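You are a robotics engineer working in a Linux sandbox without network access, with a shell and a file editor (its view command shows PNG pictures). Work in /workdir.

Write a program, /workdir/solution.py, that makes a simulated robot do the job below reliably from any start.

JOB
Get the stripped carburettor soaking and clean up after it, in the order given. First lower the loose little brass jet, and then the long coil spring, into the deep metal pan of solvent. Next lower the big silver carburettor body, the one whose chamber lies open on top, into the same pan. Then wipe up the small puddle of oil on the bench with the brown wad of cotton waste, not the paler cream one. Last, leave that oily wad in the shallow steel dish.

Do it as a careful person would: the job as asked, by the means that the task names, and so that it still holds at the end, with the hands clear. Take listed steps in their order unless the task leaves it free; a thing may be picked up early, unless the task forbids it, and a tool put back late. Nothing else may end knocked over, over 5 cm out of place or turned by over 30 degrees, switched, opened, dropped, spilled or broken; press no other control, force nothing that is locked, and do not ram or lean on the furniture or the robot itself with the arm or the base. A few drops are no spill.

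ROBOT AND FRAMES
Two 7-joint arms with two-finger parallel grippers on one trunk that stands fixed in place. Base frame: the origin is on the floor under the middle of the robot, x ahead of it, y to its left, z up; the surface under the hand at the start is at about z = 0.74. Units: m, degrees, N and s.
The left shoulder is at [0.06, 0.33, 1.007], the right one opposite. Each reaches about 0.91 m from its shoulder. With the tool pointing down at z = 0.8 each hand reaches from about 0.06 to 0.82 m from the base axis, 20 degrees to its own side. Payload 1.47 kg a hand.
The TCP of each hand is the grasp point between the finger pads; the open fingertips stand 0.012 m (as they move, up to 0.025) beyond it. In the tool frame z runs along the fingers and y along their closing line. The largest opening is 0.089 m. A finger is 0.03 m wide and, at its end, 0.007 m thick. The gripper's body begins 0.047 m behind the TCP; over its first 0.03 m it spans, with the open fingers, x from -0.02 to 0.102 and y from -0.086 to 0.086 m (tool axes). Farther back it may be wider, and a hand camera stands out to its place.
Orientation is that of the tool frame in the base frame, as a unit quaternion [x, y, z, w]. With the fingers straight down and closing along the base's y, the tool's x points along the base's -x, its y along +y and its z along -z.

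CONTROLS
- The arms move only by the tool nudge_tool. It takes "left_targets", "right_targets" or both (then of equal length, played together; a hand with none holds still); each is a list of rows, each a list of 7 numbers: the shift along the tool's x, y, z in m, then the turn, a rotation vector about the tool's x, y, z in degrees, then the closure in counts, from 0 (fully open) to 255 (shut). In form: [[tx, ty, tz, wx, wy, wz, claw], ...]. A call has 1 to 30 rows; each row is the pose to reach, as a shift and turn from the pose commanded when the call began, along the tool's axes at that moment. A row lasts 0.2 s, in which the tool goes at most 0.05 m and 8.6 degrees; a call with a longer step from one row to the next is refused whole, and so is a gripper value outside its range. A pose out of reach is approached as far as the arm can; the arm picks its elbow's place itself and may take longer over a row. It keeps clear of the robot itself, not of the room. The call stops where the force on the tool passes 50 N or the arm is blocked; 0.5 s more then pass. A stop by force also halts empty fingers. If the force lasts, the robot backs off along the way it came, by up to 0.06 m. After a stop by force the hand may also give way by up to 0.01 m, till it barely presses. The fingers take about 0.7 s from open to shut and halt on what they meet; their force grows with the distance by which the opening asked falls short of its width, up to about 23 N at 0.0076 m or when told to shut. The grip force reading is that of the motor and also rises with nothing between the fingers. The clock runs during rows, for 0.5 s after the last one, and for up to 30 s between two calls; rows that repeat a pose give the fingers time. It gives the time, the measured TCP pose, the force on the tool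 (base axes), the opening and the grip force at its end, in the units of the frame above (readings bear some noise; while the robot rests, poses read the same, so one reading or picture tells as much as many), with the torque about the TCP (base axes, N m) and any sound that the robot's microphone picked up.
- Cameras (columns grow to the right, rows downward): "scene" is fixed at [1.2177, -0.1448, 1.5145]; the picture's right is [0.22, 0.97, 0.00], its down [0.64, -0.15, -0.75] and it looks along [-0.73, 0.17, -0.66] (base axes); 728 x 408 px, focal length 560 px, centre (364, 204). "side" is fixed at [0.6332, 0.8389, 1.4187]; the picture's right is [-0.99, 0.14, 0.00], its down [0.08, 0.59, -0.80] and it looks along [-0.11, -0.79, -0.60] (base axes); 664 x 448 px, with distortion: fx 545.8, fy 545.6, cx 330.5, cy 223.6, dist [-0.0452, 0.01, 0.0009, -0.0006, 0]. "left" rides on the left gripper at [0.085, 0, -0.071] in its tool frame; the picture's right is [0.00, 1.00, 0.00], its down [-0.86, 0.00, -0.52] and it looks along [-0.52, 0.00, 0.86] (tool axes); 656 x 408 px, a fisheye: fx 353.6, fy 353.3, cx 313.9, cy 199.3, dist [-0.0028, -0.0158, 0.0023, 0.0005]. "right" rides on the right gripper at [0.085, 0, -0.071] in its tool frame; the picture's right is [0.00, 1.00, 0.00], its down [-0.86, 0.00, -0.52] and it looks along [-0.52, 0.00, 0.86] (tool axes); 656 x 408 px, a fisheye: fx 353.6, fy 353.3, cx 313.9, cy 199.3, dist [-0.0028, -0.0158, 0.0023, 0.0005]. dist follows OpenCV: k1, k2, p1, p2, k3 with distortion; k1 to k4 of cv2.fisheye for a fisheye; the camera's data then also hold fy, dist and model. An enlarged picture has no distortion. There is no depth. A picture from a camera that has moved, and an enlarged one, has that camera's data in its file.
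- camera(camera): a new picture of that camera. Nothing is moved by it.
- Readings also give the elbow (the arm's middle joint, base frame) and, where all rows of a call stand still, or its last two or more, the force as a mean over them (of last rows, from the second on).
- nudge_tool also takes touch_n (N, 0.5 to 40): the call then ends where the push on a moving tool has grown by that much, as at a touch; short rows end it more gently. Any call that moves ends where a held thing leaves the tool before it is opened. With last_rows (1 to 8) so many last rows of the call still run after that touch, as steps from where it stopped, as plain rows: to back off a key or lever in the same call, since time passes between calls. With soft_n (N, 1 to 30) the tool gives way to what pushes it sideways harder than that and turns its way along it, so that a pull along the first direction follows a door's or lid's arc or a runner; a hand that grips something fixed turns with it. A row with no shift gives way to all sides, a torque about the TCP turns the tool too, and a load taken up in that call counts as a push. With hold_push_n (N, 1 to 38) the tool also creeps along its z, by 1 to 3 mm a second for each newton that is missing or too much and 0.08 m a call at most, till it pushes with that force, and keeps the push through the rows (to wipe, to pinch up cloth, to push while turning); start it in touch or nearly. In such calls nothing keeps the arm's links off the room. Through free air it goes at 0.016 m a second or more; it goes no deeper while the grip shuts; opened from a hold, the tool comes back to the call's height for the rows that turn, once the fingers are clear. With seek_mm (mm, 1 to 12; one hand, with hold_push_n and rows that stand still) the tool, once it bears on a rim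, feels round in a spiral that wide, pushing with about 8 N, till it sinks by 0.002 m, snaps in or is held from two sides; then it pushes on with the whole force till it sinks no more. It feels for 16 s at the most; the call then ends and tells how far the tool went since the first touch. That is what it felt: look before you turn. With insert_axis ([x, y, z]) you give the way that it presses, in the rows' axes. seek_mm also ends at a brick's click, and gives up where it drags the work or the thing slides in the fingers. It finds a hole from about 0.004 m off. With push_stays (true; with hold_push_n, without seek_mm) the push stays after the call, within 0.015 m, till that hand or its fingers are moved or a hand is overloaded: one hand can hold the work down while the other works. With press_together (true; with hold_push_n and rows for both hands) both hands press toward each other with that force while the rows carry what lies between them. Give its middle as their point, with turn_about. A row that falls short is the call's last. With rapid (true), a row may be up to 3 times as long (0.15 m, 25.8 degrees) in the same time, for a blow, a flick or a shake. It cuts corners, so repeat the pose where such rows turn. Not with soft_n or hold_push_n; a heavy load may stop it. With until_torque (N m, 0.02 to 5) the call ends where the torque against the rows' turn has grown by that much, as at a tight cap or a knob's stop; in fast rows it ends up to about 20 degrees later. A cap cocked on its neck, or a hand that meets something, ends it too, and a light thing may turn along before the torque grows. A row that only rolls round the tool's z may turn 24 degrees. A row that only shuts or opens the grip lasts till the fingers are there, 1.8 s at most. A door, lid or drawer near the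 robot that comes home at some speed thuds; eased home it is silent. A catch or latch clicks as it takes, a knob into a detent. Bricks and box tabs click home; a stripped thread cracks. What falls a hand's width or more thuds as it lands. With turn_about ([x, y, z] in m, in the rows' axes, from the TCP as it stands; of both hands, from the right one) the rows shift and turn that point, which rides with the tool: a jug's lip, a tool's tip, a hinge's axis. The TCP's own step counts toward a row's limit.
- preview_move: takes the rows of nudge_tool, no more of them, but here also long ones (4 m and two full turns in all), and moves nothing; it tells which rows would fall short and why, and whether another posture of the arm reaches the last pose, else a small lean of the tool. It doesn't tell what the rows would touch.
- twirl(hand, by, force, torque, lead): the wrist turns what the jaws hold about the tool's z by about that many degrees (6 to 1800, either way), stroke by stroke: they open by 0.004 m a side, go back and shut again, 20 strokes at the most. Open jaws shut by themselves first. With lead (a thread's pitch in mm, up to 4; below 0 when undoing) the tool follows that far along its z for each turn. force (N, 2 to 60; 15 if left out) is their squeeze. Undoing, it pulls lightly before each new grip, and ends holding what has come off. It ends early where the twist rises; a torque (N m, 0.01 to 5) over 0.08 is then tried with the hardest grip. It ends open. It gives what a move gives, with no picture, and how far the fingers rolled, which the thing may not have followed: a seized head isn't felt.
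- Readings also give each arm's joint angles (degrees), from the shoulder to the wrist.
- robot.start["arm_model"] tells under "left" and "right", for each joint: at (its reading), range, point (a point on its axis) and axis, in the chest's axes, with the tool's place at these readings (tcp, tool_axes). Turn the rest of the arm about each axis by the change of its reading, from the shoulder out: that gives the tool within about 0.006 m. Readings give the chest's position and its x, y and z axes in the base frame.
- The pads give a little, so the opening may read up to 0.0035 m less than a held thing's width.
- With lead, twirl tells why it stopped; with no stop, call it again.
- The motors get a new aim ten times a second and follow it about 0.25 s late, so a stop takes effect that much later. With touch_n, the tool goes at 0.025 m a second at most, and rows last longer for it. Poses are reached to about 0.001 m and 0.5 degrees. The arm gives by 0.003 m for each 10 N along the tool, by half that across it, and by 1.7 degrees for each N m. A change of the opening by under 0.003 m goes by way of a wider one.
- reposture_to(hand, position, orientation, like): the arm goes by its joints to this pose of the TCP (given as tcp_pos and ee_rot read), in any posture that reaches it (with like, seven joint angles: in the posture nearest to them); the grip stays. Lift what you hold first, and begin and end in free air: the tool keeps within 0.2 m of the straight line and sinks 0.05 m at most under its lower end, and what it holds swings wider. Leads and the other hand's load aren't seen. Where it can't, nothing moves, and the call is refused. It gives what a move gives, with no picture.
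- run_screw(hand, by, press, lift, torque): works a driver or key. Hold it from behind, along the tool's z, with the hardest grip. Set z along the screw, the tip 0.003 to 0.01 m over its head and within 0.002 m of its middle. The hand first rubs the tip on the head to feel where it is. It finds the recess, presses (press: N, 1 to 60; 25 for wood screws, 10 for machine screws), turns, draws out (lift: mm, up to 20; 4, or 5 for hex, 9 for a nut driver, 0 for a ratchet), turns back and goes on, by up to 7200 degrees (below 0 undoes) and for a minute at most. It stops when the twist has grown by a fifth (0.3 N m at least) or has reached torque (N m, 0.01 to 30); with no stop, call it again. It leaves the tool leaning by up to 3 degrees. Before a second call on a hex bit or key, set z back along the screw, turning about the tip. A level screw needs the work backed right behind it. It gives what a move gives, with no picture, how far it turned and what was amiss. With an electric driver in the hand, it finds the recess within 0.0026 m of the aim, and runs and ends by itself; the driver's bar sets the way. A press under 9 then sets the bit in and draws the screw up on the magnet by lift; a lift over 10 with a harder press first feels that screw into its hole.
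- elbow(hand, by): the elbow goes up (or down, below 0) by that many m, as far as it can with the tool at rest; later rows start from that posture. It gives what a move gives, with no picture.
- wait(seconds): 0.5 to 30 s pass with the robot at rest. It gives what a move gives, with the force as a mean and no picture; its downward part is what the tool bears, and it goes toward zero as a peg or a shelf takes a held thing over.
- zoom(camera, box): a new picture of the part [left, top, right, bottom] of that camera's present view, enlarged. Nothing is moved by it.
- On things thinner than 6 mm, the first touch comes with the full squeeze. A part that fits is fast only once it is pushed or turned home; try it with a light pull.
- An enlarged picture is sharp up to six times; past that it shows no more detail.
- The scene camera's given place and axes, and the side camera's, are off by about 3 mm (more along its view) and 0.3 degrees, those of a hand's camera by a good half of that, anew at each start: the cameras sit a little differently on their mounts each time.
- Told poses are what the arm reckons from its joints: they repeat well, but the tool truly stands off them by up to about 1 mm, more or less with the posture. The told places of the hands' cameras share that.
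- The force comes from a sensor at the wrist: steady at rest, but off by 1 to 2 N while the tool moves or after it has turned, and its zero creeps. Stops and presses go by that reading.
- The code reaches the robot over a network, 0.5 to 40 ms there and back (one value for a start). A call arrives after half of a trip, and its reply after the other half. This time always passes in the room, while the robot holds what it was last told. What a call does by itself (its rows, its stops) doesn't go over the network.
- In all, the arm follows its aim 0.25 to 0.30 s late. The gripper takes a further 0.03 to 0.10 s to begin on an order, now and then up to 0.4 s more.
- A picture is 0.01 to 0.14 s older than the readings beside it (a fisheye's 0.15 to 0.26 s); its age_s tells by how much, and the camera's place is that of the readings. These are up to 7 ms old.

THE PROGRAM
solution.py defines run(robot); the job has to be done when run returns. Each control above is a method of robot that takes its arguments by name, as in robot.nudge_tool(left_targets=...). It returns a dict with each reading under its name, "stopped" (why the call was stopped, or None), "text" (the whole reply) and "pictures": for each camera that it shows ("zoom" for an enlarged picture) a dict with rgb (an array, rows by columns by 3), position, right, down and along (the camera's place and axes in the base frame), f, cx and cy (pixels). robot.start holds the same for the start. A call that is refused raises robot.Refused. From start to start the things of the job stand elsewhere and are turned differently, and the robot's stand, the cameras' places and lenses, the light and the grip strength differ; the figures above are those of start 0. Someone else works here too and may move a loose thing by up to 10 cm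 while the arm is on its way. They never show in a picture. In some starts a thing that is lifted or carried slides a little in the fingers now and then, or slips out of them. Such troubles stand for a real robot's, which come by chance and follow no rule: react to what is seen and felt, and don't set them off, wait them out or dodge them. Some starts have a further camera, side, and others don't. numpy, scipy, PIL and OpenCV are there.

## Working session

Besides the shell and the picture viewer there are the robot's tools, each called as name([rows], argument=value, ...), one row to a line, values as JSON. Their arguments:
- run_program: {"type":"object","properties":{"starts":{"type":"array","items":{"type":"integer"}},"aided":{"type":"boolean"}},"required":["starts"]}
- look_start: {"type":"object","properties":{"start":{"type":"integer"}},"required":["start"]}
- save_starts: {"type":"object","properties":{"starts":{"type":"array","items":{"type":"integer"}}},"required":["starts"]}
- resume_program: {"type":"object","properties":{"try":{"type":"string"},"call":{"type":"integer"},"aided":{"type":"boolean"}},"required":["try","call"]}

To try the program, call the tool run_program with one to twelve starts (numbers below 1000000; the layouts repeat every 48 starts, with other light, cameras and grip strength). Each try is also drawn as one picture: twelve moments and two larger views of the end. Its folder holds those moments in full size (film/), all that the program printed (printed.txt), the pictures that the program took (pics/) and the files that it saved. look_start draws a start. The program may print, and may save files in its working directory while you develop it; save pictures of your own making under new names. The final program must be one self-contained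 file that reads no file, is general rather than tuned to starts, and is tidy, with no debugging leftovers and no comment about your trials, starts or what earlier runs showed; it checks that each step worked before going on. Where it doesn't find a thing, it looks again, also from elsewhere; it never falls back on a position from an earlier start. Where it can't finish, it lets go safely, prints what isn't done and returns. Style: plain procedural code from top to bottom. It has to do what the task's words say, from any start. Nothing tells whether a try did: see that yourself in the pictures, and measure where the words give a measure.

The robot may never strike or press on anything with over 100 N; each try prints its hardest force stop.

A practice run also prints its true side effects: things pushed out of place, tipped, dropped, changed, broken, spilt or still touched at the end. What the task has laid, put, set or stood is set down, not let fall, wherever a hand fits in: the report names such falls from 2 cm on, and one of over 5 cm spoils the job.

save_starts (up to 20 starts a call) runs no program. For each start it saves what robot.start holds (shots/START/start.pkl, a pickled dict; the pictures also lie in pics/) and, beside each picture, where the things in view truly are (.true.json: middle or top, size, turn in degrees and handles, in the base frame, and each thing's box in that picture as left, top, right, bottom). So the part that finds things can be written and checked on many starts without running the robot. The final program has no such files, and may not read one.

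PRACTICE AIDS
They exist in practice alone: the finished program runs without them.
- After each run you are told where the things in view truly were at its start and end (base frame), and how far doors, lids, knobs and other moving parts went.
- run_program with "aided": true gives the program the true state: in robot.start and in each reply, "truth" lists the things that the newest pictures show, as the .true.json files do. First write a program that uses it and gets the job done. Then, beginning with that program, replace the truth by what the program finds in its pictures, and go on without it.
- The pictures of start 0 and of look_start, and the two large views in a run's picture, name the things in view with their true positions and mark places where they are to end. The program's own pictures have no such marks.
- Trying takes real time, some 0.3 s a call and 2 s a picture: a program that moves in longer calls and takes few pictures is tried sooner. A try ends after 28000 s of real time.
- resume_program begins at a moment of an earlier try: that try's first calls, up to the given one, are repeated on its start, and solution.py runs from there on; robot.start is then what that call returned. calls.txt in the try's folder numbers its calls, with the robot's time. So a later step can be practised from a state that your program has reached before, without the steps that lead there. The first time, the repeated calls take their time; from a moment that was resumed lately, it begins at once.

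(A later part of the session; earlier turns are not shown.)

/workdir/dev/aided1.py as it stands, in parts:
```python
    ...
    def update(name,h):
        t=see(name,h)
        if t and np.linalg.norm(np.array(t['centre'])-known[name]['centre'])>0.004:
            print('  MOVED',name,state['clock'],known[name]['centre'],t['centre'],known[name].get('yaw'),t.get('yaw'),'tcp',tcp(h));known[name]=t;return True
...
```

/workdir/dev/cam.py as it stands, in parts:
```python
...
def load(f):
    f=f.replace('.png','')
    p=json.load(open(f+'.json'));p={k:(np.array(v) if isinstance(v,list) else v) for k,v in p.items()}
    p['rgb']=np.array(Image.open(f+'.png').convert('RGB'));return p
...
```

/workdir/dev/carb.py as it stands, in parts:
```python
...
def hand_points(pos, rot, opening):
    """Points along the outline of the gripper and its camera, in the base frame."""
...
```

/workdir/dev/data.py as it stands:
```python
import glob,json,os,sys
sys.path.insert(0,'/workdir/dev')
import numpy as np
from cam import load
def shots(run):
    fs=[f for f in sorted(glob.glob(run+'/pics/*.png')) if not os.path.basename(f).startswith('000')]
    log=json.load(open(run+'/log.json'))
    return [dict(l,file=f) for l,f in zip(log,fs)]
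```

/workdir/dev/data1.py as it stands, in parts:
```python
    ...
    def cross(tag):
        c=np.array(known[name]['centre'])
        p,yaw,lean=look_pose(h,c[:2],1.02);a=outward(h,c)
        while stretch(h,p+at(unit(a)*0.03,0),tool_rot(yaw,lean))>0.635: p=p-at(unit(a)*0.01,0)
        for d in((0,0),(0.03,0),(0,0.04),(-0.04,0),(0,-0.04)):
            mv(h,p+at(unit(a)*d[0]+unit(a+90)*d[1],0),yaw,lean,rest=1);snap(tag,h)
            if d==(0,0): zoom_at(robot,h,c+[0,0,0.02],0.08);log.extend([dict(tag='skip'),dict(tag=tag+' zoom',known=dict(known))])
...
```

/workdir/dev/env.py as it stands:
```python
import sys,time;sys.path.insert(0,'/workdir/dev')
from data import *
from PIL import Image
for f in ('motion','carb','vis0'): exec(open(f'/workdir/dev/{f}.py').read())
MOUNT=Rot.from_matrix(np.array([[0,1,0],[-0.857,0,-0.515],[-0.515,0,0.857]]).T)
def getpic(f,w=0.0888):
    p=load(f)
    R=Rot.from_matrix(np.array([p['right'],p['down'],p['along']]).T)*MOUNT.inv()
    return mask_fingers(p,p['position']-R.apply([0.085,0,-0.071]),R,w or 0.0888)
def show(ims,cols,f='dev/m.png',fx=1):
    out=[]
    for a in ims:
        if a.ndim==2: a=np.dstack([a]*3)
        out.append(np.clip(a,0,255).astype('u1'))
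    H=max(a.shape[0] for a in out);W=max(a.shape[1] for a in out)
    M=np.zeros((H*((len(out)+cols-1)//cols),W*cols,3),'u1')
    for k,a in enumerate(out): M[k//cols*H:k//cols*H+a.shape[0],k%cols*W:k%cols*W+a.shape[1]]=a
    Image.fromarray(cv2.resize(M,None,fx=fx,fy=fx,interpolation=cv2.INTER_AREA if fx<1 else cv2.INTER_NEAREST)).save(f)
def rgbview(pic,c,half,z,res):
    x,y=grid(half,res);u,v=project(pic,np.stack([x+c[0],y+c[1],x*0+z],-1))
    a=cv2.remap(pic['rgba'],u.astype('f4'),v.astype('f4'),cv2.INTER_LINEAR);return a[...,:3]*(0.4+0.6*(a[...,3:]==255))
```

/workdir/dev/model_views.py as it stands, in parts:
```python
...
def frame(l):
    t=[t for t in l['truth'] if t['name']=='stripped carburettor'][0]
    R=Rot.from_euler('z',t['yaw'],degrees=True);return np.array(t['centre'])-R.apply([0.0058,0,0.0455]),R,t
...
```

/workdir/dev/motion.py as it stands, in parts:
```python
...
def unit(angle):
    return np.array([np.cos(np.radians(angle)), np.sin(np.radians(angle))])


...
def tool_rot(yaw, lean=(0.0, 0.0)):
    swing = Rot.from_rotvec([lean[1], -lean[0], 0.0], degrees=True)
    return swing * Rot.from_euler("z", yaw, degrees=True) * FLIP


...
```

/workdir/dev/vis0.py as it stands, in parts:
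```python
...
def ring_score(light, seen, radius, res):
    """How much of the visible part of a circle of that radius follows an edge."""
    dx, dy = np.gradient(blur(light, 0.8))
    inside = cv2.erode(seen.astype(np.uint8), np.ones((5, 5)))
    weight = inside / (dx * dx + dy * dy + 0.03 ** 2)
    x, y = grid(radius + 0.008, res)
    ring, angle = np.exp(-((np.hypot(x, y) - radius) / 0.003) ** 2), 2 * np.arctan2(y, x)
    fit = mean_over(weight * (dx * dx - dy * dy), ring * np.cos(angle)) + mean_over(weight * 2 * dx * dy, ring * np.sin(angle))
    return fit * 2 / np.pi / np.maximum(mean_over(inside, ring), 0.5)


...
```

```bash
cd /workdir; cat > dev/t.py <<'EOF'
exec(open('dev/env.py').read())
import itertools
def gap(points):
    r=np.linalg.norm(points[:,:2],axis=1);wall=np.interp(points[:,2],[0.744,0.842],[0.086,0.093])
    d=np.where(r<wall,wall-r,np.maximum(r-0.099,0))
    return np.hypot(d,np.maximum(points[:,2]-0.843,0)).min()
for name,half,rad,z,op in(('jet',0.014,0.0035,0.744,0.022),('spring',0.036,0.0075,0.744,0.03),('spring',0.036,0.0075,0.775,0.03)):
  for lean in (0,10,15,20,25,30):
    best=[]
    for way in range(0,181,15):
        R=tool_rot(180,unit(way)*lean)
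        H=hand_points(np.zeros(3),R,op);tip=R.apply([0,0,0.025-rad]);seg=tip+R.apply(np.outer(np.linspace(-half,half,9),[1,0,0]))
        low=min(H[:,2].min(),seg[:,2].min()-rad)
        for x,y in itertools.product(np.arange(-0.07,0.071,0.004),np.arange(0,0.071,0.004)):
            o=np.array([x-tip[0],y-tip[1],z-low]);S=seg+o;r=np.linalg.norm(S[:,:2],axis=1)
            if r.max()+rad<0.08 and r.min()>0.03 and gap(H+o)>0.011: best.append((round(r.min()-rad,4),way,round(x,3),round(y,3),round(gap(H+o),4),round(tip[2]+o[2]-z,4)))
        if lean==0:break
    print(name,z,lean,[tuple(map(float,b)) for b in sorted(best)[::-1][:3]])
EOF
python3 dev/t.py
```

```text
jet 0.744 0 []
jet 0.744 10 [(0.0327, 180.0, -0.05, 0.0, 0.0114, 0.0064), (0.0327, 0.0, 0.05, 0.0, 0.0114, 0.0064), (0.0297, 30.0, 0.046, 0.008, 0.0127, 0.0077)]
jet 0.744 15 [(0.0378, 15.0, 0.054, 0.008, 0.0114, 0.0088), (0.0372, 15.0, 0.054, 0.004, 0.0119, 0.0088), (0.037, 0.0, 0.054, 0.0, 0.0133, 0.0076)]
jet 0.744 20 [(0.0391, 15.0, 0.054, 0.012, 0.0111, 0.0103), (0.039, 30.0, 0.054, 0.012, 0.0115, 0.0113), (0.0384, 30.0, 0.05, 0.02, 0.0113, 0.0113)]
jet 0.744 25 [(0.0449, 60.0, 0.01, 0.048, 0.0112, 0.0136), (0.0443, 75.0, -0.006, 0.048, 0.0113, 0.0129), (0.0443, 75.0, -0.01, 0.048, 0.012, 0.0129)]
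jet 0.744 30 [(0.0492, 60.0, 0.014, 0.052, 0.0123, 0.0153), (0.049, 60.0, 0.01, 0.052, 0.0127, 0.0153), (0.0488, 60.0, 0.006, 0.052, 0.0114, 0.0153)]
spring 0.744 0 []
spring 0.744 10 []
spring 0.744 15 [(0.0244, 75.0, -0.01, 0.032, 0.0117, 0.0141)]
spring 0.744 20 [(0.0288, 60.0, 0.006, 0.036, 0.0118, 0.0165), (0.0286, 60.0, 0.002, 0.036, 0.0129, 0.0165), (0.0286, 60.0, -0.002, 0.036, 0.0119, 0.0165)]
spring 0.744 25 [(0.0369, 60.0, 0.01, 0.044, 0.0119, 0.0185), (0.0369, 60.0, 0.006, 0.044, 0.0112, 0.0185), (0.0364, 75.0, -0.006, 0.044, 0.0116, 0.0179)]
spring 0.744 30 [(0.0413, 60.0, 0.014, 0.048, 0.0111, 0.0203), (0.041, 60.0, 0.01, 0.048, 0.0126, 0.0203), (0.0409, 60.0, 0.006, 0.048, 0.0124, 0.0203)]
spring 0.775 0 []
spring 0.775 10 [(0.0326, 105.0, -0.006, 0.04, 0.011, 0.012), (0.0326, 75.0, 0.006, 0.04, 0.011, 0.012), (0.0325, 90.0, 0.002, 0.04, 0.011, 0.0115)]
spring 0.775 15 [(0.0408, 105.0, -0.014, 0.048, 0.011, 0.0141), (0.0408, 75.0, 0.014, 0.048, 0.011, 0.0141), (0.0407, 105.0, -0.006, 0.048, 0.0117, 0.0141)]
spring 0.775 20 [(0.0445, 105.0, 0.002, 0.052, 0.0111, 0.016), (0.0445, 105.0, -0.002, 0.052, 0.0116, 0.016), (0.0445, 90.0, 0.002, 0.052, 0.0113, 0.015)]
spring 0.775 25 [(0.0448, 75.0, 0.006, 0.052, 0.0111, 0.0179), (0.0448, 60.0, 0.006, 0.052, 0.0114, 0.0185), (0.0445, 90.0, 0.002, 0.052, 0.0117, 0.0166)]
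spring 0.775 30 [(0.045, 60.0, 0.01, 0.052, 0.011, 0.0203), (0.0448, 75.0, 0.006, 0.052, 0.0119, 0.0196), (0.0448, 60.0, 0.006, 0.052, 0.0122, 0.0203)]
```

```bash
mkdir -p /workdir/dev/src && cd /workdir/dev/src && cat > a_motion.py <<'EOF'
"""Soaks the jet, the spring and the carburettor in the pan, wipes up the oil and leaves the wad in the dish.

Lengths are in metres and angles in degrees, in the base frame. A pose is a pair (position, rotation).
"""
import itertools

import cv2
import numpy as np
from scipy.spatial.transform import Rotation as Rot

BENCH = 0.74
PAN_FLOOR, PAN_RIM, PAN_RADIUS = 0.744, 0.842, 0.096
DISH_RIM, DISH_RADIUS = 0.782, 0.073
FLANGE_TOP = 0.817

SAFE_HEIGHT = 0.90
REACH = 0.64
PARKING = {"left": np.array([0.40, 0.55, 0.98]), "right": np.array([0.40, -0.52, 0.98])}
OTHER_HAND = {"left": "right", "right": "left"}
CAMERA_ON_TOOL = np.array([0.085, 0.0, -0.071])
CAMERA_TILT = 31
UP = np.array([0.0, 0.0, 1.0])
FLIP = Rot.from_quat([0, 1, 0, 0])

OPENINGS = [0.0, 0.0056, 0.0157, 0.0269, 0.0368, 0.0536, 0.072, 0.0888]
COUNTS = [255, 235, 210, 180, 150, 100, 50, 0]
TIP_LENGTHS = [0.0246, 0.0251, 0.0255, 0.0253, 0.0246, 0.0224, 0.0185, 0.013]
WIDE = OPENINGS[-1]

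state = {}      # the newest readings
claw = {}       # the opening last asked of each hand
places = {}     # name -> (xy, yaw) where a thing was last seen from close by
overview = []   # the pictures of the newest survey of the bench


# ---------------------------------------------------------------- geometry

def unit(angle):
    return np.array([np.cos(np.radians(angle)), np.sin(np.radians(angle))])


def heading(v):
    return np.degrees(np.arctan2(v[1], v[0]))


def wrap(angle, period=360.0):
    return (angle + period / 2) % period - period / 2


def at(xy, z):
    return np.array([xy[0], xy[1], z])


def apart(a, b):
    return np.hypot(a[0] - b[0], a[1] - b[1])


def about_z(angle):
    return Rot.from_euler("z", angle, degrees=True)


def tool_rot(yaw, lean=(0.0, 0.0)):
    """Fingers down, the camera toward the heading yaw, then the fingertips swung along the level vector lean."""
    return Rot.from_rotvec([lean[1], -lean[0], 0.0], degrees=True) * about_z(yaw + 180) * FLIP


def yaw_and_lean(hand, pos, rot):
    z = rot.apply(UP)
    lean = unit(heading(z)) * np.degrees(np.arccos(np.clip(-z[2], -1, 1)))
    yaw = heading((rot.inv() * tool_rot(0, lean)).apply([1, 0, 0]))
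    return outward(hand, pos) + wrap(yaw - outward(hand, pos)), lean


# ---------------------------------------------------------------- the arms

def note(reply):
    state.update({key: value for key, value in reply.items() if key != "pictures"})


def tcp(hand):
    return np.array(state[hand + "_tcp_pos"])


def tool(hand):
    return Rot.from_quat(state[hand + "_ee_rot"])


def width(hand):
    return state[hand + "_grip_width"]


def shoulder(hand):
    return np.array(state["chest position"]) + state["arm_model"][hand]["point"][0]


def outward(hand, xy):
    return heading(np.asarray(xy)[:2] - shoulder(hand)[:2])


def tip_length(opening):
    return np.interp(opening, OPENINGS, TIP_LENGTHS)


def stretch(hand, pos, rot):
    """Distance from the shoulder to the wrist that this pose needs."""
    z = rot.apply(UP)
    d = pos - 0.247 * z - shoulder(hand)
    return np.hypot(d @ z, np.linalg.norm(np.cross(d, z)) - 0.076)


def drawn_in(hand, pos, rot):
    """The position, drawn toward the shoulder as far as is needed to reach it."""
    while stretch(hand, pos, rot) > REACH and apart(pos, shoulder(hand)) > 0.3:
        pos = pos - at(unit(outward(hand, pos)) * 0.003, 0)
    return pos


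def hand_outline(pos, rot, opening):
    """Points along the edges of the gripper and its camera."""
    half, tip = opening / 2, tip_length(opening)
    link = [np.interp(opening, [0, 0.054, WIDE], values) for values in ([0.05, 0.073, 0.086], [-0.035, -0.053, -0.071])]
    side = np.array([(0.015, half + 0.008, tip), (0.015, half + 0.015, tip - 0.042), (0.008, *link),
                     (0.025, 0.05, -0.047), (0.04, 0.052, -0.165), (0.05, 0.05, -0.25)])
    camera = np.array([(0.04, 0.015, -0.135), (0.075, 0.015, -0.08), (0.093, 0.015, -0.066), (0.112, 0.015, -0.09)])
    plug = np.array([(-0.03, 0.018, -0.084), (-0.058, 0.018, -0.084), (-0.058, 0.018, -0.13)])
    edges = [edge * [1, y, 1] for edge in (side, side * [-1, 1, 1], camera, plug) for y in (1, -1)]
    return pos + rot.apply(np.vstack([np.linspace(edge[:-1], edge[1:], 8).reshape(-1, 3) for edge in edges]))


def wall_gap(points, name, radius, rim):
    """Least distance of the points from the wall of a round vessel."""
    if name not in places:
        return np.inf
    beside = abs(apart(points.T, places[name][0]) - radius) - 0.003
    return np.hypot(np.maximum(beside, 0), np.maximum(points[:, 2] - rim, 0)).min()


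def usable(hand, pos, rot, opening):
    """Whether the arm reaches the pose with the hand clear of the bench, the pan and the dish."""
    if stretch(hand, pos + 0.02 * UP, rot) > REACH or abs(yaw_and_lean(hand, pos, rot)[0] - outward(hand, pos)) > 125:
        return False
    points = hand_outline(pos, rot, opening)
    return (points[:, 2].min() > BENCH - 0.001 and wall_gap(points, "pan", PAN_RADIUS, PAN_RIM) > 0.008
            and wall_gap(points, "dish", DISH_RADIUS, DISH_RIM) > 0.005)


def play(robot, hand, poses, **options):
    """Takes the hand through the poses; False if something stopped it."""
    grip = int(np.interp(claw[hand], OPENINGS, COUNTS))
    for first in range(0, len(poses), 30):
        start, back = tcp(hand), tool(hand).inv()
        rows = [[*back.apply(pos - start).tolist(), *(back * rot).as_rotvec(degrees=True).tolist(), grip]
                for pos, rot in poses[first:first + 30]]
        note(robot.nudge_tool(**{hand + "_targets": rows}, **options))
        if state["stopped"]:
            return False
    return True


def move(robot, hand, pos, rot=None, step=0.04, **options):
    """Moves in a straight line, turning the way round that suits the wrist, and comes to rest."""
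    start = tcp(hand)
    yaw0, lean0 = yaw_and_lean(hand, start, tool(hand))
    yaw1, lean1 = (yaw0, lean0) if rot is None else yaw_and_lean(hand, pos, rot)
    swing = np.hypot(yaw1 - yaw0, apart(lean0, lean1))
    count = int(np.ceil(max(1, np.linalg.norm(pos - start) / step, swing / min(7.0, 350 * step))))
    shares = [*np.arange(1, count + 1) / count, 1.0]
    poses = [(start + (pos - start) * s, tool_rot(yaw0 + (yaw1 - yaw0) * s, lean0 + (lean1 - lean0) * s)) for s in shares]
    return play(robot, hand, poses, **options)


def set_grip(robot, hand, opening):
    claw[hand] = opening
    play(robot, hand, [(tcp(hand), tool(hand))] * 2)


def rise(robot, hand):
    """Lifts the hand straight up to where it passes over everything."""
    if tcp(hand)[2] > SAFE_HEIGHT - 0.01:
        return True
    return (move(robot, hand, at(tcp(hand), min(tcp(hand)[2] + 0.06, SAFE_HEIGHT)), step=0.015)
            and move(robot, hand, drawn_in(hand, at(tcp(hand), SAFE_HEIGHT), tool(hand)), step=0.02))


def park(robot, hand):
    if np.linalg.norm(tcp(hand) - PARKING[hand]) > 0.02:
        rise(robot, hand)
        move(robot, hand, PARKING[hand], tool_rot(outward(hand, PARKING[hand])))


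def travel(robot, hand, pos, rot):
    """Goes up, across and, feeling its way, down to the pose, once the other hand has made room."""
    park(robot, OTHER_HAND[hand])
    high = drawn_in(hand, at(pos, max(pos[2], SAFE_HEIGHT)), rot)
    return (rise(robot, hand) and move(robot, hand, high, rot)
            and (pos[2] >= SAFE_HEIGHT or move(robot, hand, pos, rot, step=0.005, touch_n=5)))


def square_up(robot, hand):
    """Parks the hand with the elbow up and the wrist in the middle of its range."""
    pos = PARKING[hand] + 0.07 * UP
    swivel = np.sign(state["arm_model"][hand]["axis"][0][2]) * outward(hand, pos)
    note(robot.reposture_to(hand=hand, position=pos.tolist(), orientation=tool_rot(outward(hand, pos)).as_quat().tolist(),
                            like=[float(swivel), -10.0, 0.0, 120.0, 0.0, 70.0, 0.0]))
    set_grip(robot, hand, WIDE)
    park(robot, hand)


EOF
cd /workdir && python3 - <<'EOF'
import pickle
exec(open('dev/src/a_motion.py').read())
note(pickle.load(open('shots/1/start.pkl','rb')))
for yaw,lean in((20,(0,0)),(-60,(20,10)),(100,(-30,25))):
    R=tool_rot(yaw,lean);print(yaw_and_lean('left',[0.5,0.3],R),R.apply([1,0,0]).round(2),R.apply(UP).round(2))
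EOF
```

```text
(np.float64(20.0), array([0., 0.])) [0.94 0.34 0.  ] [ 0.  0. -1.]
(np.float64(-60.0), array([20., 10.])) [ 0.5  -0.87  0.02] [ 0.34  0.17 -0.92]
(np.float64(99.99999999999997), array([-30.,  25.])) [-0.04  0.88  0.48] [-0.48  0.4  -0.78]
```

```bash
cd /workdir/dev/src && cat > b_vision.py <<'EOF'
# ---------------------------------------------------------------- pictures

def project(pic, points):
    """Pixel columns and rows of points; far outside the picture for points that are not in front."""
    d = np.asarray(points, "f4") - np.float32(pic["position"])
    x, y, z = (d @ np.float32(pic[axis]) for axis in ("right", "down", "along"))
    if pic.get("model") == "fisheye":
        r = np.maximum(np.hypot(x, y), 1e-9)
        t = np.arctan2(r, z)
        scale = t * np.polyval(np.float32([*pic["dist"][::-1], 1]), t * t) / r
    else:
        scale = 1 / np.maximum(z, 1e-6)
    scale = np.where(z > 0.01, scale, 1e3)
    return pic["cx"] - 0.5 + pic["f"] * x * scale, pic["cy"] - 0.5 + pic.get("fy", pic["f"]) * y * scale


def mask_fingers(pic, pos, rot, opening):
    """The picture with a fourth channel that is zero where the fingers hide the view."""
    half, tip = opening / 2, tip_length(opening)
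    free = np.full(pic["rgb"].shape[:2], 255, np.uint8)
    finger = [(y, z) for y in (half - 0.002, half + 0.015) for z in (tip + 0.002, tip - 0.045)]
    link = [(half - 0.002, tip - 0.04), (half + 0.018, tip - 0.04), (0.0, -0.047), (0.053 + 0.4 * opening, -0.035 - 0.35 * opening)]
    for side, part in itertools.product((1, -1), (finger, link)):
        corners = pos + rot.apply([(x, side * y, z) for y, z in part for x in (-0.016, 0.016)])
        cv2.fillConvexPoly(free, cv2.convexHull(np.stack(project(pic, corners), -1).astype(np.int32)), 0)
    return dict(pic, rgba=np.dstack([pic["rgb"], free]))


def snap(robot, hand):
    return mask_fingers(robot.camera(camera=hand)["pictures"][hand], tcp(hand), tool(hand), width(hand))


def look(robot, hand, xy, height):
    """A picture from a camera that looks straight down, as nearly over the place as the arm allows."""
    way = outward(hand, xy)
    over = shoulder(hand)[:2] + unit(way) * np.clip(apart(xy, shoulder(hand)), 0.38, 0.8)
    rot = tool_rot(way, unit(way) * CAMERA_TILT)
    travel(robot, hand, at(over, height) - rot.apply(CAMERA_ON_TOOL), rot)
    return snap(robot, hand)


def grid(half, res):
    steps = np.arange(-round(half / res), round(half / res) + 1, dtype="f4") * res
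    return np.meshgrid(steps, steps, indexing="ij")


def turned_grid(half, res, yaw):
    x, y = grid(half, res)
    c, s = np.float32(unit(yaw))
    return x * c + y * s, y * c - x * s


def disc(radius, res):
    return np.uint8(np.hypot(*grid(radius, res)) <= radius)


def sample(pic, points):
    """Log brightness, redness and olive tint at the points, and which of them are in view."""
    u, v = project(pic, points)
    rgba = cv2.remap(pic["rgba"], u.astype("f4"), v.astype("f4"), cv2.INTER_LINEAR)
    r, g, b = np.moveaxis(np.log(rgba[..., :3].astype("f4") + 8), -1, 0)
    return (r + g + b) / 3, r - g, (r + g) / 2 - b - 1.6 * (r - g), rgba[..., 3] == 255


def level_points(centre, half, z, res):
    x, y = grid(half, res)
    return np.stack([x + np.float32(centre[0]), y + np.float32(centre[1]), np.full_like(x, z)], -1)


def top_view(pic, centre, half, z, res):
    """The picture laid onto the level plane z, rows along x; its colours are relative to the bench's."""
    points = level_points(centre, half, z, res)
    *layers, seen = sample(pic, points)
    seen &= apart(points.T, pic["position"]).T < 1.6 * (pic["position"][2] - z)
    *wide, known = sample(pic, level_points(centre, 0.25, BENCH, 0.005))
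    usual = [np.median(layer[known]) if known.any() else 0 for layer in wide]
    return *((layer - level) * seen for layer, level in zip(layers, usual)), seen


def blur(image, sigma):
    return cv2.GaussianBlur(np.float32(image), (0, 0), sigma)


def mean_over(image, shape):
    shape = np.float32(shape)
    return cv2.filter2D(np.float32(image), -1, shape / abs(shape).sum(), borderType=cv2.BORDER_CONSTANT)


def detail(light, seen, sigma):
    return (light - blur(light, sigma) / (blur(seen, sigma) + 1e-6)) * seen


def peak(score, centre, half, res):
    """The highest score within the square of that half width, and its place."""
    cells, middle = round(half / res), len(score) // 2
    score = score[middle - cells:middle + cells + 1, middle - cells:middle + cells + 1]
    index = np.unravel_index(np.argmax(score), score.shape)
    return float(score[index]), np.asarray(centre)[:2] + (np.array(index) - cells) * res


def best_turn(score_at, centre, half, res, period, step):
    """Best (score, xy, yaw) over all turns, first in coarse steps and then in finer ones."""
    hits = [(*peak(score_at(yaw), centre, half, res), yaw) for yaw in np.arange(0, period, step)]
    for finer in (step / 2, step / 4, step / 8):
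        best = max(hits, key=lambda hit: hit[0])[2]
        hits += [(*peak(score_at(yaw), centre, half, res), yaw) for yaw in (best - finer, best + finer)]
    return max(hits, key=lambda hit: hit[0])


def patch_at(mask, centre, res, xy):
    """Places of the cells in the connected patch of a top view that lies nearest to xy."""
    labels = cv2.connectedComponents(np.uint8(mask))[1][mask > 0]
    cells = np.asarray(centre)[:2] + (np.argwhere(mask) - len(mask) // 2) * res
    return cells[labels == labels[np.argmin(apart(cells.T, xy))]] if len(cells) else cells


# ---------------------------------------------------------------- recognising things
# Each spot function searches a square of a picture and gives (score, xy, yaw); a score of 1 or more is convincing.

def ring_score(light, seen, radius, res):
    """How much of the visible part of a circle of that radius follows an edge."""
    dx, dy = np.gradient(blur(light, 0.8))
    inside = cv2.erode(np.uint8(seen), np.ones((7, 7)))
    weight = inside / (dx * dx + dy * dy + 0.03 ** 2)
    x, y = grid(radius + 0.008, res)
    ring, angle = np.exp(-((np.hypot(x, y) - radius) / 0.003) ** 2), 2 * np.arctan2(y, x)
    fit = mean_over(weight * (dx * dx - dy * dy), ring * np.cos(angle)) + mean_over(weight * 2 * dx * dy, ring * np.sin(angle))
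    return fit * 2 / np.pi / np.maximum(mean_over(inside, ring), 0.4)


def spot_pan(pic, centre, half):
    res = 0.0015
    light, _, olive, seen = top_view(pic, centre, half + 0.105, PAN_RIM, res)
    solvent = mean_over(olive > 0.12, disc(0.09, res))
    score = ring_score(light, seen, PAN_RADIUS, res) * np.clip(solvent / 0.05, 0.3, 1)
    return *peak(score / 0.45, centre, half, res), 0.0


def spot_dish(pic, centre, half):
    res = 0.0015
    light, red, olive, seen = top_view(pic, centre, half + 0.085, DISH_RIM, res)
    solvent = mean_over((olive > 0.2) & (abs(detail(light, seen, 2)) < 0.03), disc(0.07, res))
    return *peak(ring_score(light, seen, DISH_RADIUS, res) * (solvent < 0.15) / 0.48, centre, half, res), 0.0


def spot_jet(pic, centre, half):
    res = 0.001 if half < 0.15 else 0.002
    light, _, olive, seen = top_view(pic, centre, half + 0.035, BENCH + 0.0035, res)
    around = np.hypot(*grid(0.03, res))
    around = (around > 0.018) & (around < 0.03)
    busy = mean_over(np.maximum(abs(detail(light, seen, 0.003 / res)) - 0.06, 0), around)
    plain = np.exp(-busy / 0.03 - np.maximum(mean_over(light, around) - 0.4, 0) / 0.2)
    brass = np.clip(olive, 0, 0.5)

    def score_at(yaw):
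        along, across = map(abs, turned_grid(0.024, res, yaw))
        body = (along < 0.014) & (across < 0.003)
        margin = (along < 0.022) & (across < 0.011) & ((along > 0.016) | (across > 0.005))
        return (mean_over(brass, body) - 1.5 * mean_over(brass, margin)) * plain / 0.15
    return best_turn(score_at, centre, half, res, 180, 20)


def spot_spring(pic, centre, half):
    res = 0.002
    light, _, _, seen = top_view(pic, centre, round(half + 0.05, 2), BENCH + 0.008, res / 2)
    dx, dy = np.gradient(detail(light, seen, 2))
    weight = cv2.erode(np.uint8(seen), np.ones((3, 3))) / (np.hypot(dx, dy) + 0.02) * np.minimum(1, 0.12 / (np.hypot(dx, dy) + 1e-6))
    even, odd = (blur(part * weight, 1)[::2, ::2] for part in (dx * dx - dy * dy, 2 * dx * dy))

    def score_at(yaw):
        c, s = np.float32(unit(2 * yaw))
        coils = even * c + odd * s
        along, across = map(abs, turned_grid(0.05, res, yaw))
        body = (along < 0.036) & (across < 0.007)
        margin = (along < 0.046) & (across < 0.02) & ((along > 0.039) | (across > 0.01))
        return (mean_over(coils, body) - mean_over(np.maximum(coils, 0), margin)) / 0.015
    return best_turn(score_at, centre, half, res, 180, 15)


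def flange_pattern(yaw, res):
    """Expected brightness and redness of the open chamber's flange with its shreds of gasket, and the band they cover."""
    x, y = (1000 * axis for axis in turned_grid(0.036, res, yaw))
    opening = np.hypot(np.maximum(abs(x) - 15.7, 0), np.maximum(abs(y) - 14.7, 0)) - 8
    outline = np.minimum(np.maximum(abs(x) - 28.6, abs(y) - 27.5), np.hypot(abs(x) - 26.2, abs(y) - 24.9) - 4.8)
    shreds = [(-26.2, 9, 2.3, 8.7), (26.2, -6, 2.3, 8.7), (4, 25.1, 8.7, 2.3), (-8, -25.1, 8.7, 2.3), (10, -25.1, 8.7, 2.3)]
    gasket = np.min([np.hypot((x - a) / c, (y - b) / d) for a, b, c, d in shreds], 0) < 1
    face = (opening > 0) & (outline < 0)
    band = (opening > -4) & (outline < 3)
    light, red = np.float32(face & ~gasket), np.float32(gasket)
    return (light - light[band].mean()) * band, (red - red[face].mean()) * face, band


def spot_flange(pic, centre, half):
    res = 0.0007
    light, red, _, _ = top_view(pic, centre, half + 0.037, FLANGE_TOP, res)

    def score_at(yaw):
        bright, gasket, band = flange_pattern(yaw, res)
        spread = np.sqrt(np.maximum(mean_over(light ** 2, band) - mean_over(light, band) ** 2, 0))
        return (mean_over(light, bright) / (spread + 0.1) + mean_over(np.clip(red, -0.2, 0.2), gasket) / 0.25) / 0.7
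    return best_turn(score_at, centre, half, res, 360, 10)


def spot_carburettor(pic, centre, half):
    """A compact jumble of bright and dark grey, however the body lies."""
    res = 0.002
    light, red, _, seen = top_view(pic, centre, half + 0.09, BENCH + 0.05, res)
    contrast = np.sqrt(blur(detail(light, seen, 3) ** 2, 1.5))
    jumble = np.clip(contrast / 0.2 - 0.5, 0, 1) * (blur(red, 1.5) < -0.02) * (blur(light, 4) < 0.8)
    around = np.hypot(*grid(0.09, res))
    score = mean_over(jumble, around < 0.045) - 0.7 * mean_over(jumble, (around > 0.07) & (around < 0.09))
    return *peak(score / 0.4, centre, half, res), 0.0


def spot_wad(pic, centre, half):
    res = 0.001
    light, red, olive, seen = top_view(pic, centre, half + 0.08, BENCH + 0.022, res)
    threads = blur(np.minimum(abs(detail(light, seen, 2)), 0.2), 3) > 0.04
    brown = (blur(red, 4) > -0.06) & (blur(olive, 4) > 0.02) & (blur(light, 6) < 0.7)
    tangle = cv2.morphologyEx(np.uint8(threads & brown), cv2.MORPH_CLOSE, disc(0.004, res))
    tangle = cv2.morphologyEx(tangle, cv2.MORPH_OPEN, disc(0.01, res))
    cells = patch_at(tangle, centre, res, peak(blur(tangle, 20), centre, half, res)[1])
    if len(cells) < 3:
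        return 0.0, np.asarray(centre)[:2], 0.0
    return len(cells) * res ** 2 / 0.003, cells.mean(0), heading(np.linalg.eigh(np.cov(cells.T))[1][:, 1])


def oil_mask(pic, centre, half, res):
    """Smooth cells with the olive tint of oil on the bench."""
    light, red, olive, seen = top_view(pic, centre, half, BENCH, res)
    olive = blur(olive, 0.002 / res)
    smooth = blur(abs(detail(light, seen, 0.002 / res)), 0.002 / res) < 0.04
    return np.uint8((olive > 0.075) & (olive < 0.28) & (red < 0) & smooth & seen)


def spot_puddle(pic, centre, half):
    res = 0.002
    oil = oil_mask(pic, centre, half + 0.09, res)
    around = np.hypot(*grid(0.09, res))
    score = mean_over(oil, around < 0.04) - 2 * mean_over(oil, (around > 0.07) & (around < 0.09))
    return *peak(score / 0.35, centre, half, res), 0.0


SPOT = {"pan": spot_pan, "dish": spot_dish, "jet": spot_jet, "spring": spot_spring,
        "carburettor": spot_carburettor, "wad": spot_wad, "puddle": spot_puddle}


EOF
cd /workdir && cat > dev/env.py <<'EOF'
import sys,time;sys.path.insert(0,'/workdir/dev')
from data import *
from PIL import Image
for f in sorted(glob.glob('/workdir/dev/src/*.py')): exec(open(f).read())
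MOUNT=Rot.from_matrix(np.array([[0,1,0],[-0.857,0,-0.515],[-0.515,0,0.857]]).T)
def getpic(f,w=0.0888):
    p=load(f)
    if p.get('model')!='fisheye': return dict(p,rgba=np.dstack([p['rgb'],np.full(p['rgb'].shape[:2],255,'u1')]))
    R=Rot.from_matrix(np.array([p['right'],p['down'],p['along']]).T)*MOUNT.inv()
    return mask_fingers(p,p['position']-R.apply([0.085,0,-0.071]),R,0.0888 if w is None else w)
def show(ims,cols,f='dev/m.png',fx=1):
    out=[]
    for a in ims:
        if a.ndim==2: a=np.dstack([a]*3)
        out.append(np.clip(a,0,255).astype('u1'))
    H=max(a.shape[0] for a in out);W=max(a.shape[1] for a in out)
    M=np.zeros((H*((len(out)+cols-1)//cols),W*cols,3),'u1')
    for k,a in enumerate(out): M[k//cols*H:k//cols*H+a.shape[0],k%cols*W:k%cols*W+a.shape[1]]=a
    Image.fromarray(cv2.resize(M,None,fx=fx,fy=fx,interpolation=cv2.INTER_AREA if fx<1 else cv2.INTER_NEAREST)).save(f)
def rgbview(pic,c,half,z,res):
    u,v=project(pic,level_points(c,half,z,res))
    a=cv2.remap(pic['rgba'],u.astype('f4'),v.astype('f4'),cv2.INTER_LINEAR);return a[...,:3]*(0.4+0.6*(a[...,3:]==255))
NAMES={'pan':'wash pan','dish':'steel parts dish','jet':'main jet','spring':'slide spring','flange':'stripped carburettor','carburettor':'stripped carburettor','wad':'oily cotton waste','puddle':'main jet'}
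def true_place(what,K):
    t=K[NAMES[what]];c=np.array(t['centre'][:2]);yaw=t.get('yaw') or 0
    if what=='flange': c=c-0.0058*unit(yaw)
    if what=='jet': yaw+=90
    if what=='puddle': c=c+[0.13,-0.02]
    if what=='wad': cs=np.array(t['corners']);yaw=heading(cs[0]+cs[1]-cs[2]-cs[3])
    return c,yaw
EOF
cat > dev/data2.py <<'EOF'
import json
def run(robot):
    note(robot.start);log=[]
    known={t['name']:t for t in robot.start['truth']}
    real=robot.camera;tag=['']
    def cam(camera):
        r=real(camera=camera)
        for t in r.get('truth',[]): known[t['name']]=t
        log.append(dict(tag=tag[0],w=state.get(camera+'_grip_width'),known=dict(known),short=[k for k in state if 'reach' in k]))
        for k in log[-1]['short']: print(tag,k,state.pop(k))
        json.dump(log,open('log.json','w'));return r
    class R:
        def __getattr__(s,k): return cam if k=='camera' else getattr(robot,k)
    rb=R()
    for h in('right','left'): claw[h]=WIDE
    for h in('right','left'): square_up(rb,h)
    def c(n): return np.array(known[n]['centre'][:2])
    tag[0]='survey'
    for h,xy in(('right',(0.40,-0.22)),('right',(0.68,-0.18)),('left',(0.76,0.2)),('left',(0.57,0.26)),('left',(0.36,0.14))):
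        look(rb,h,xy,1.10)
    for what,h,n,d,z in(('jet','left','main jet',0,1.0),('spring','left','slide spring',0,1.0),('pan','left','wash pan',0,1.06),('carburettor','left','stripped carburettor',0,1.02),('puddle','left','main jet',[0.13,-0.02],1.02),('wad','right','oily cotton waste',0,1.02),('dish','right','steel parts dish',0,1.02)):
        tag[0]=what;look(rb,h,c(n)+d,z)
        if what in('jet','spring'):
            yaw=known[n]['yaw']+90*(what=='jet');o=outward(h,c(n));claw[h]=0.032
            travel(rb,h,at(c(n),0.81),tool_rot(o+wrap(yaw-o,180)));tag[0]=what+' hover';snap(rb,h);claw[h]=WIDE
EOF
cat dev/src/*.py dev/data2.py > solution.py; python3 -c "import solution"
```

```text
(no output)
```

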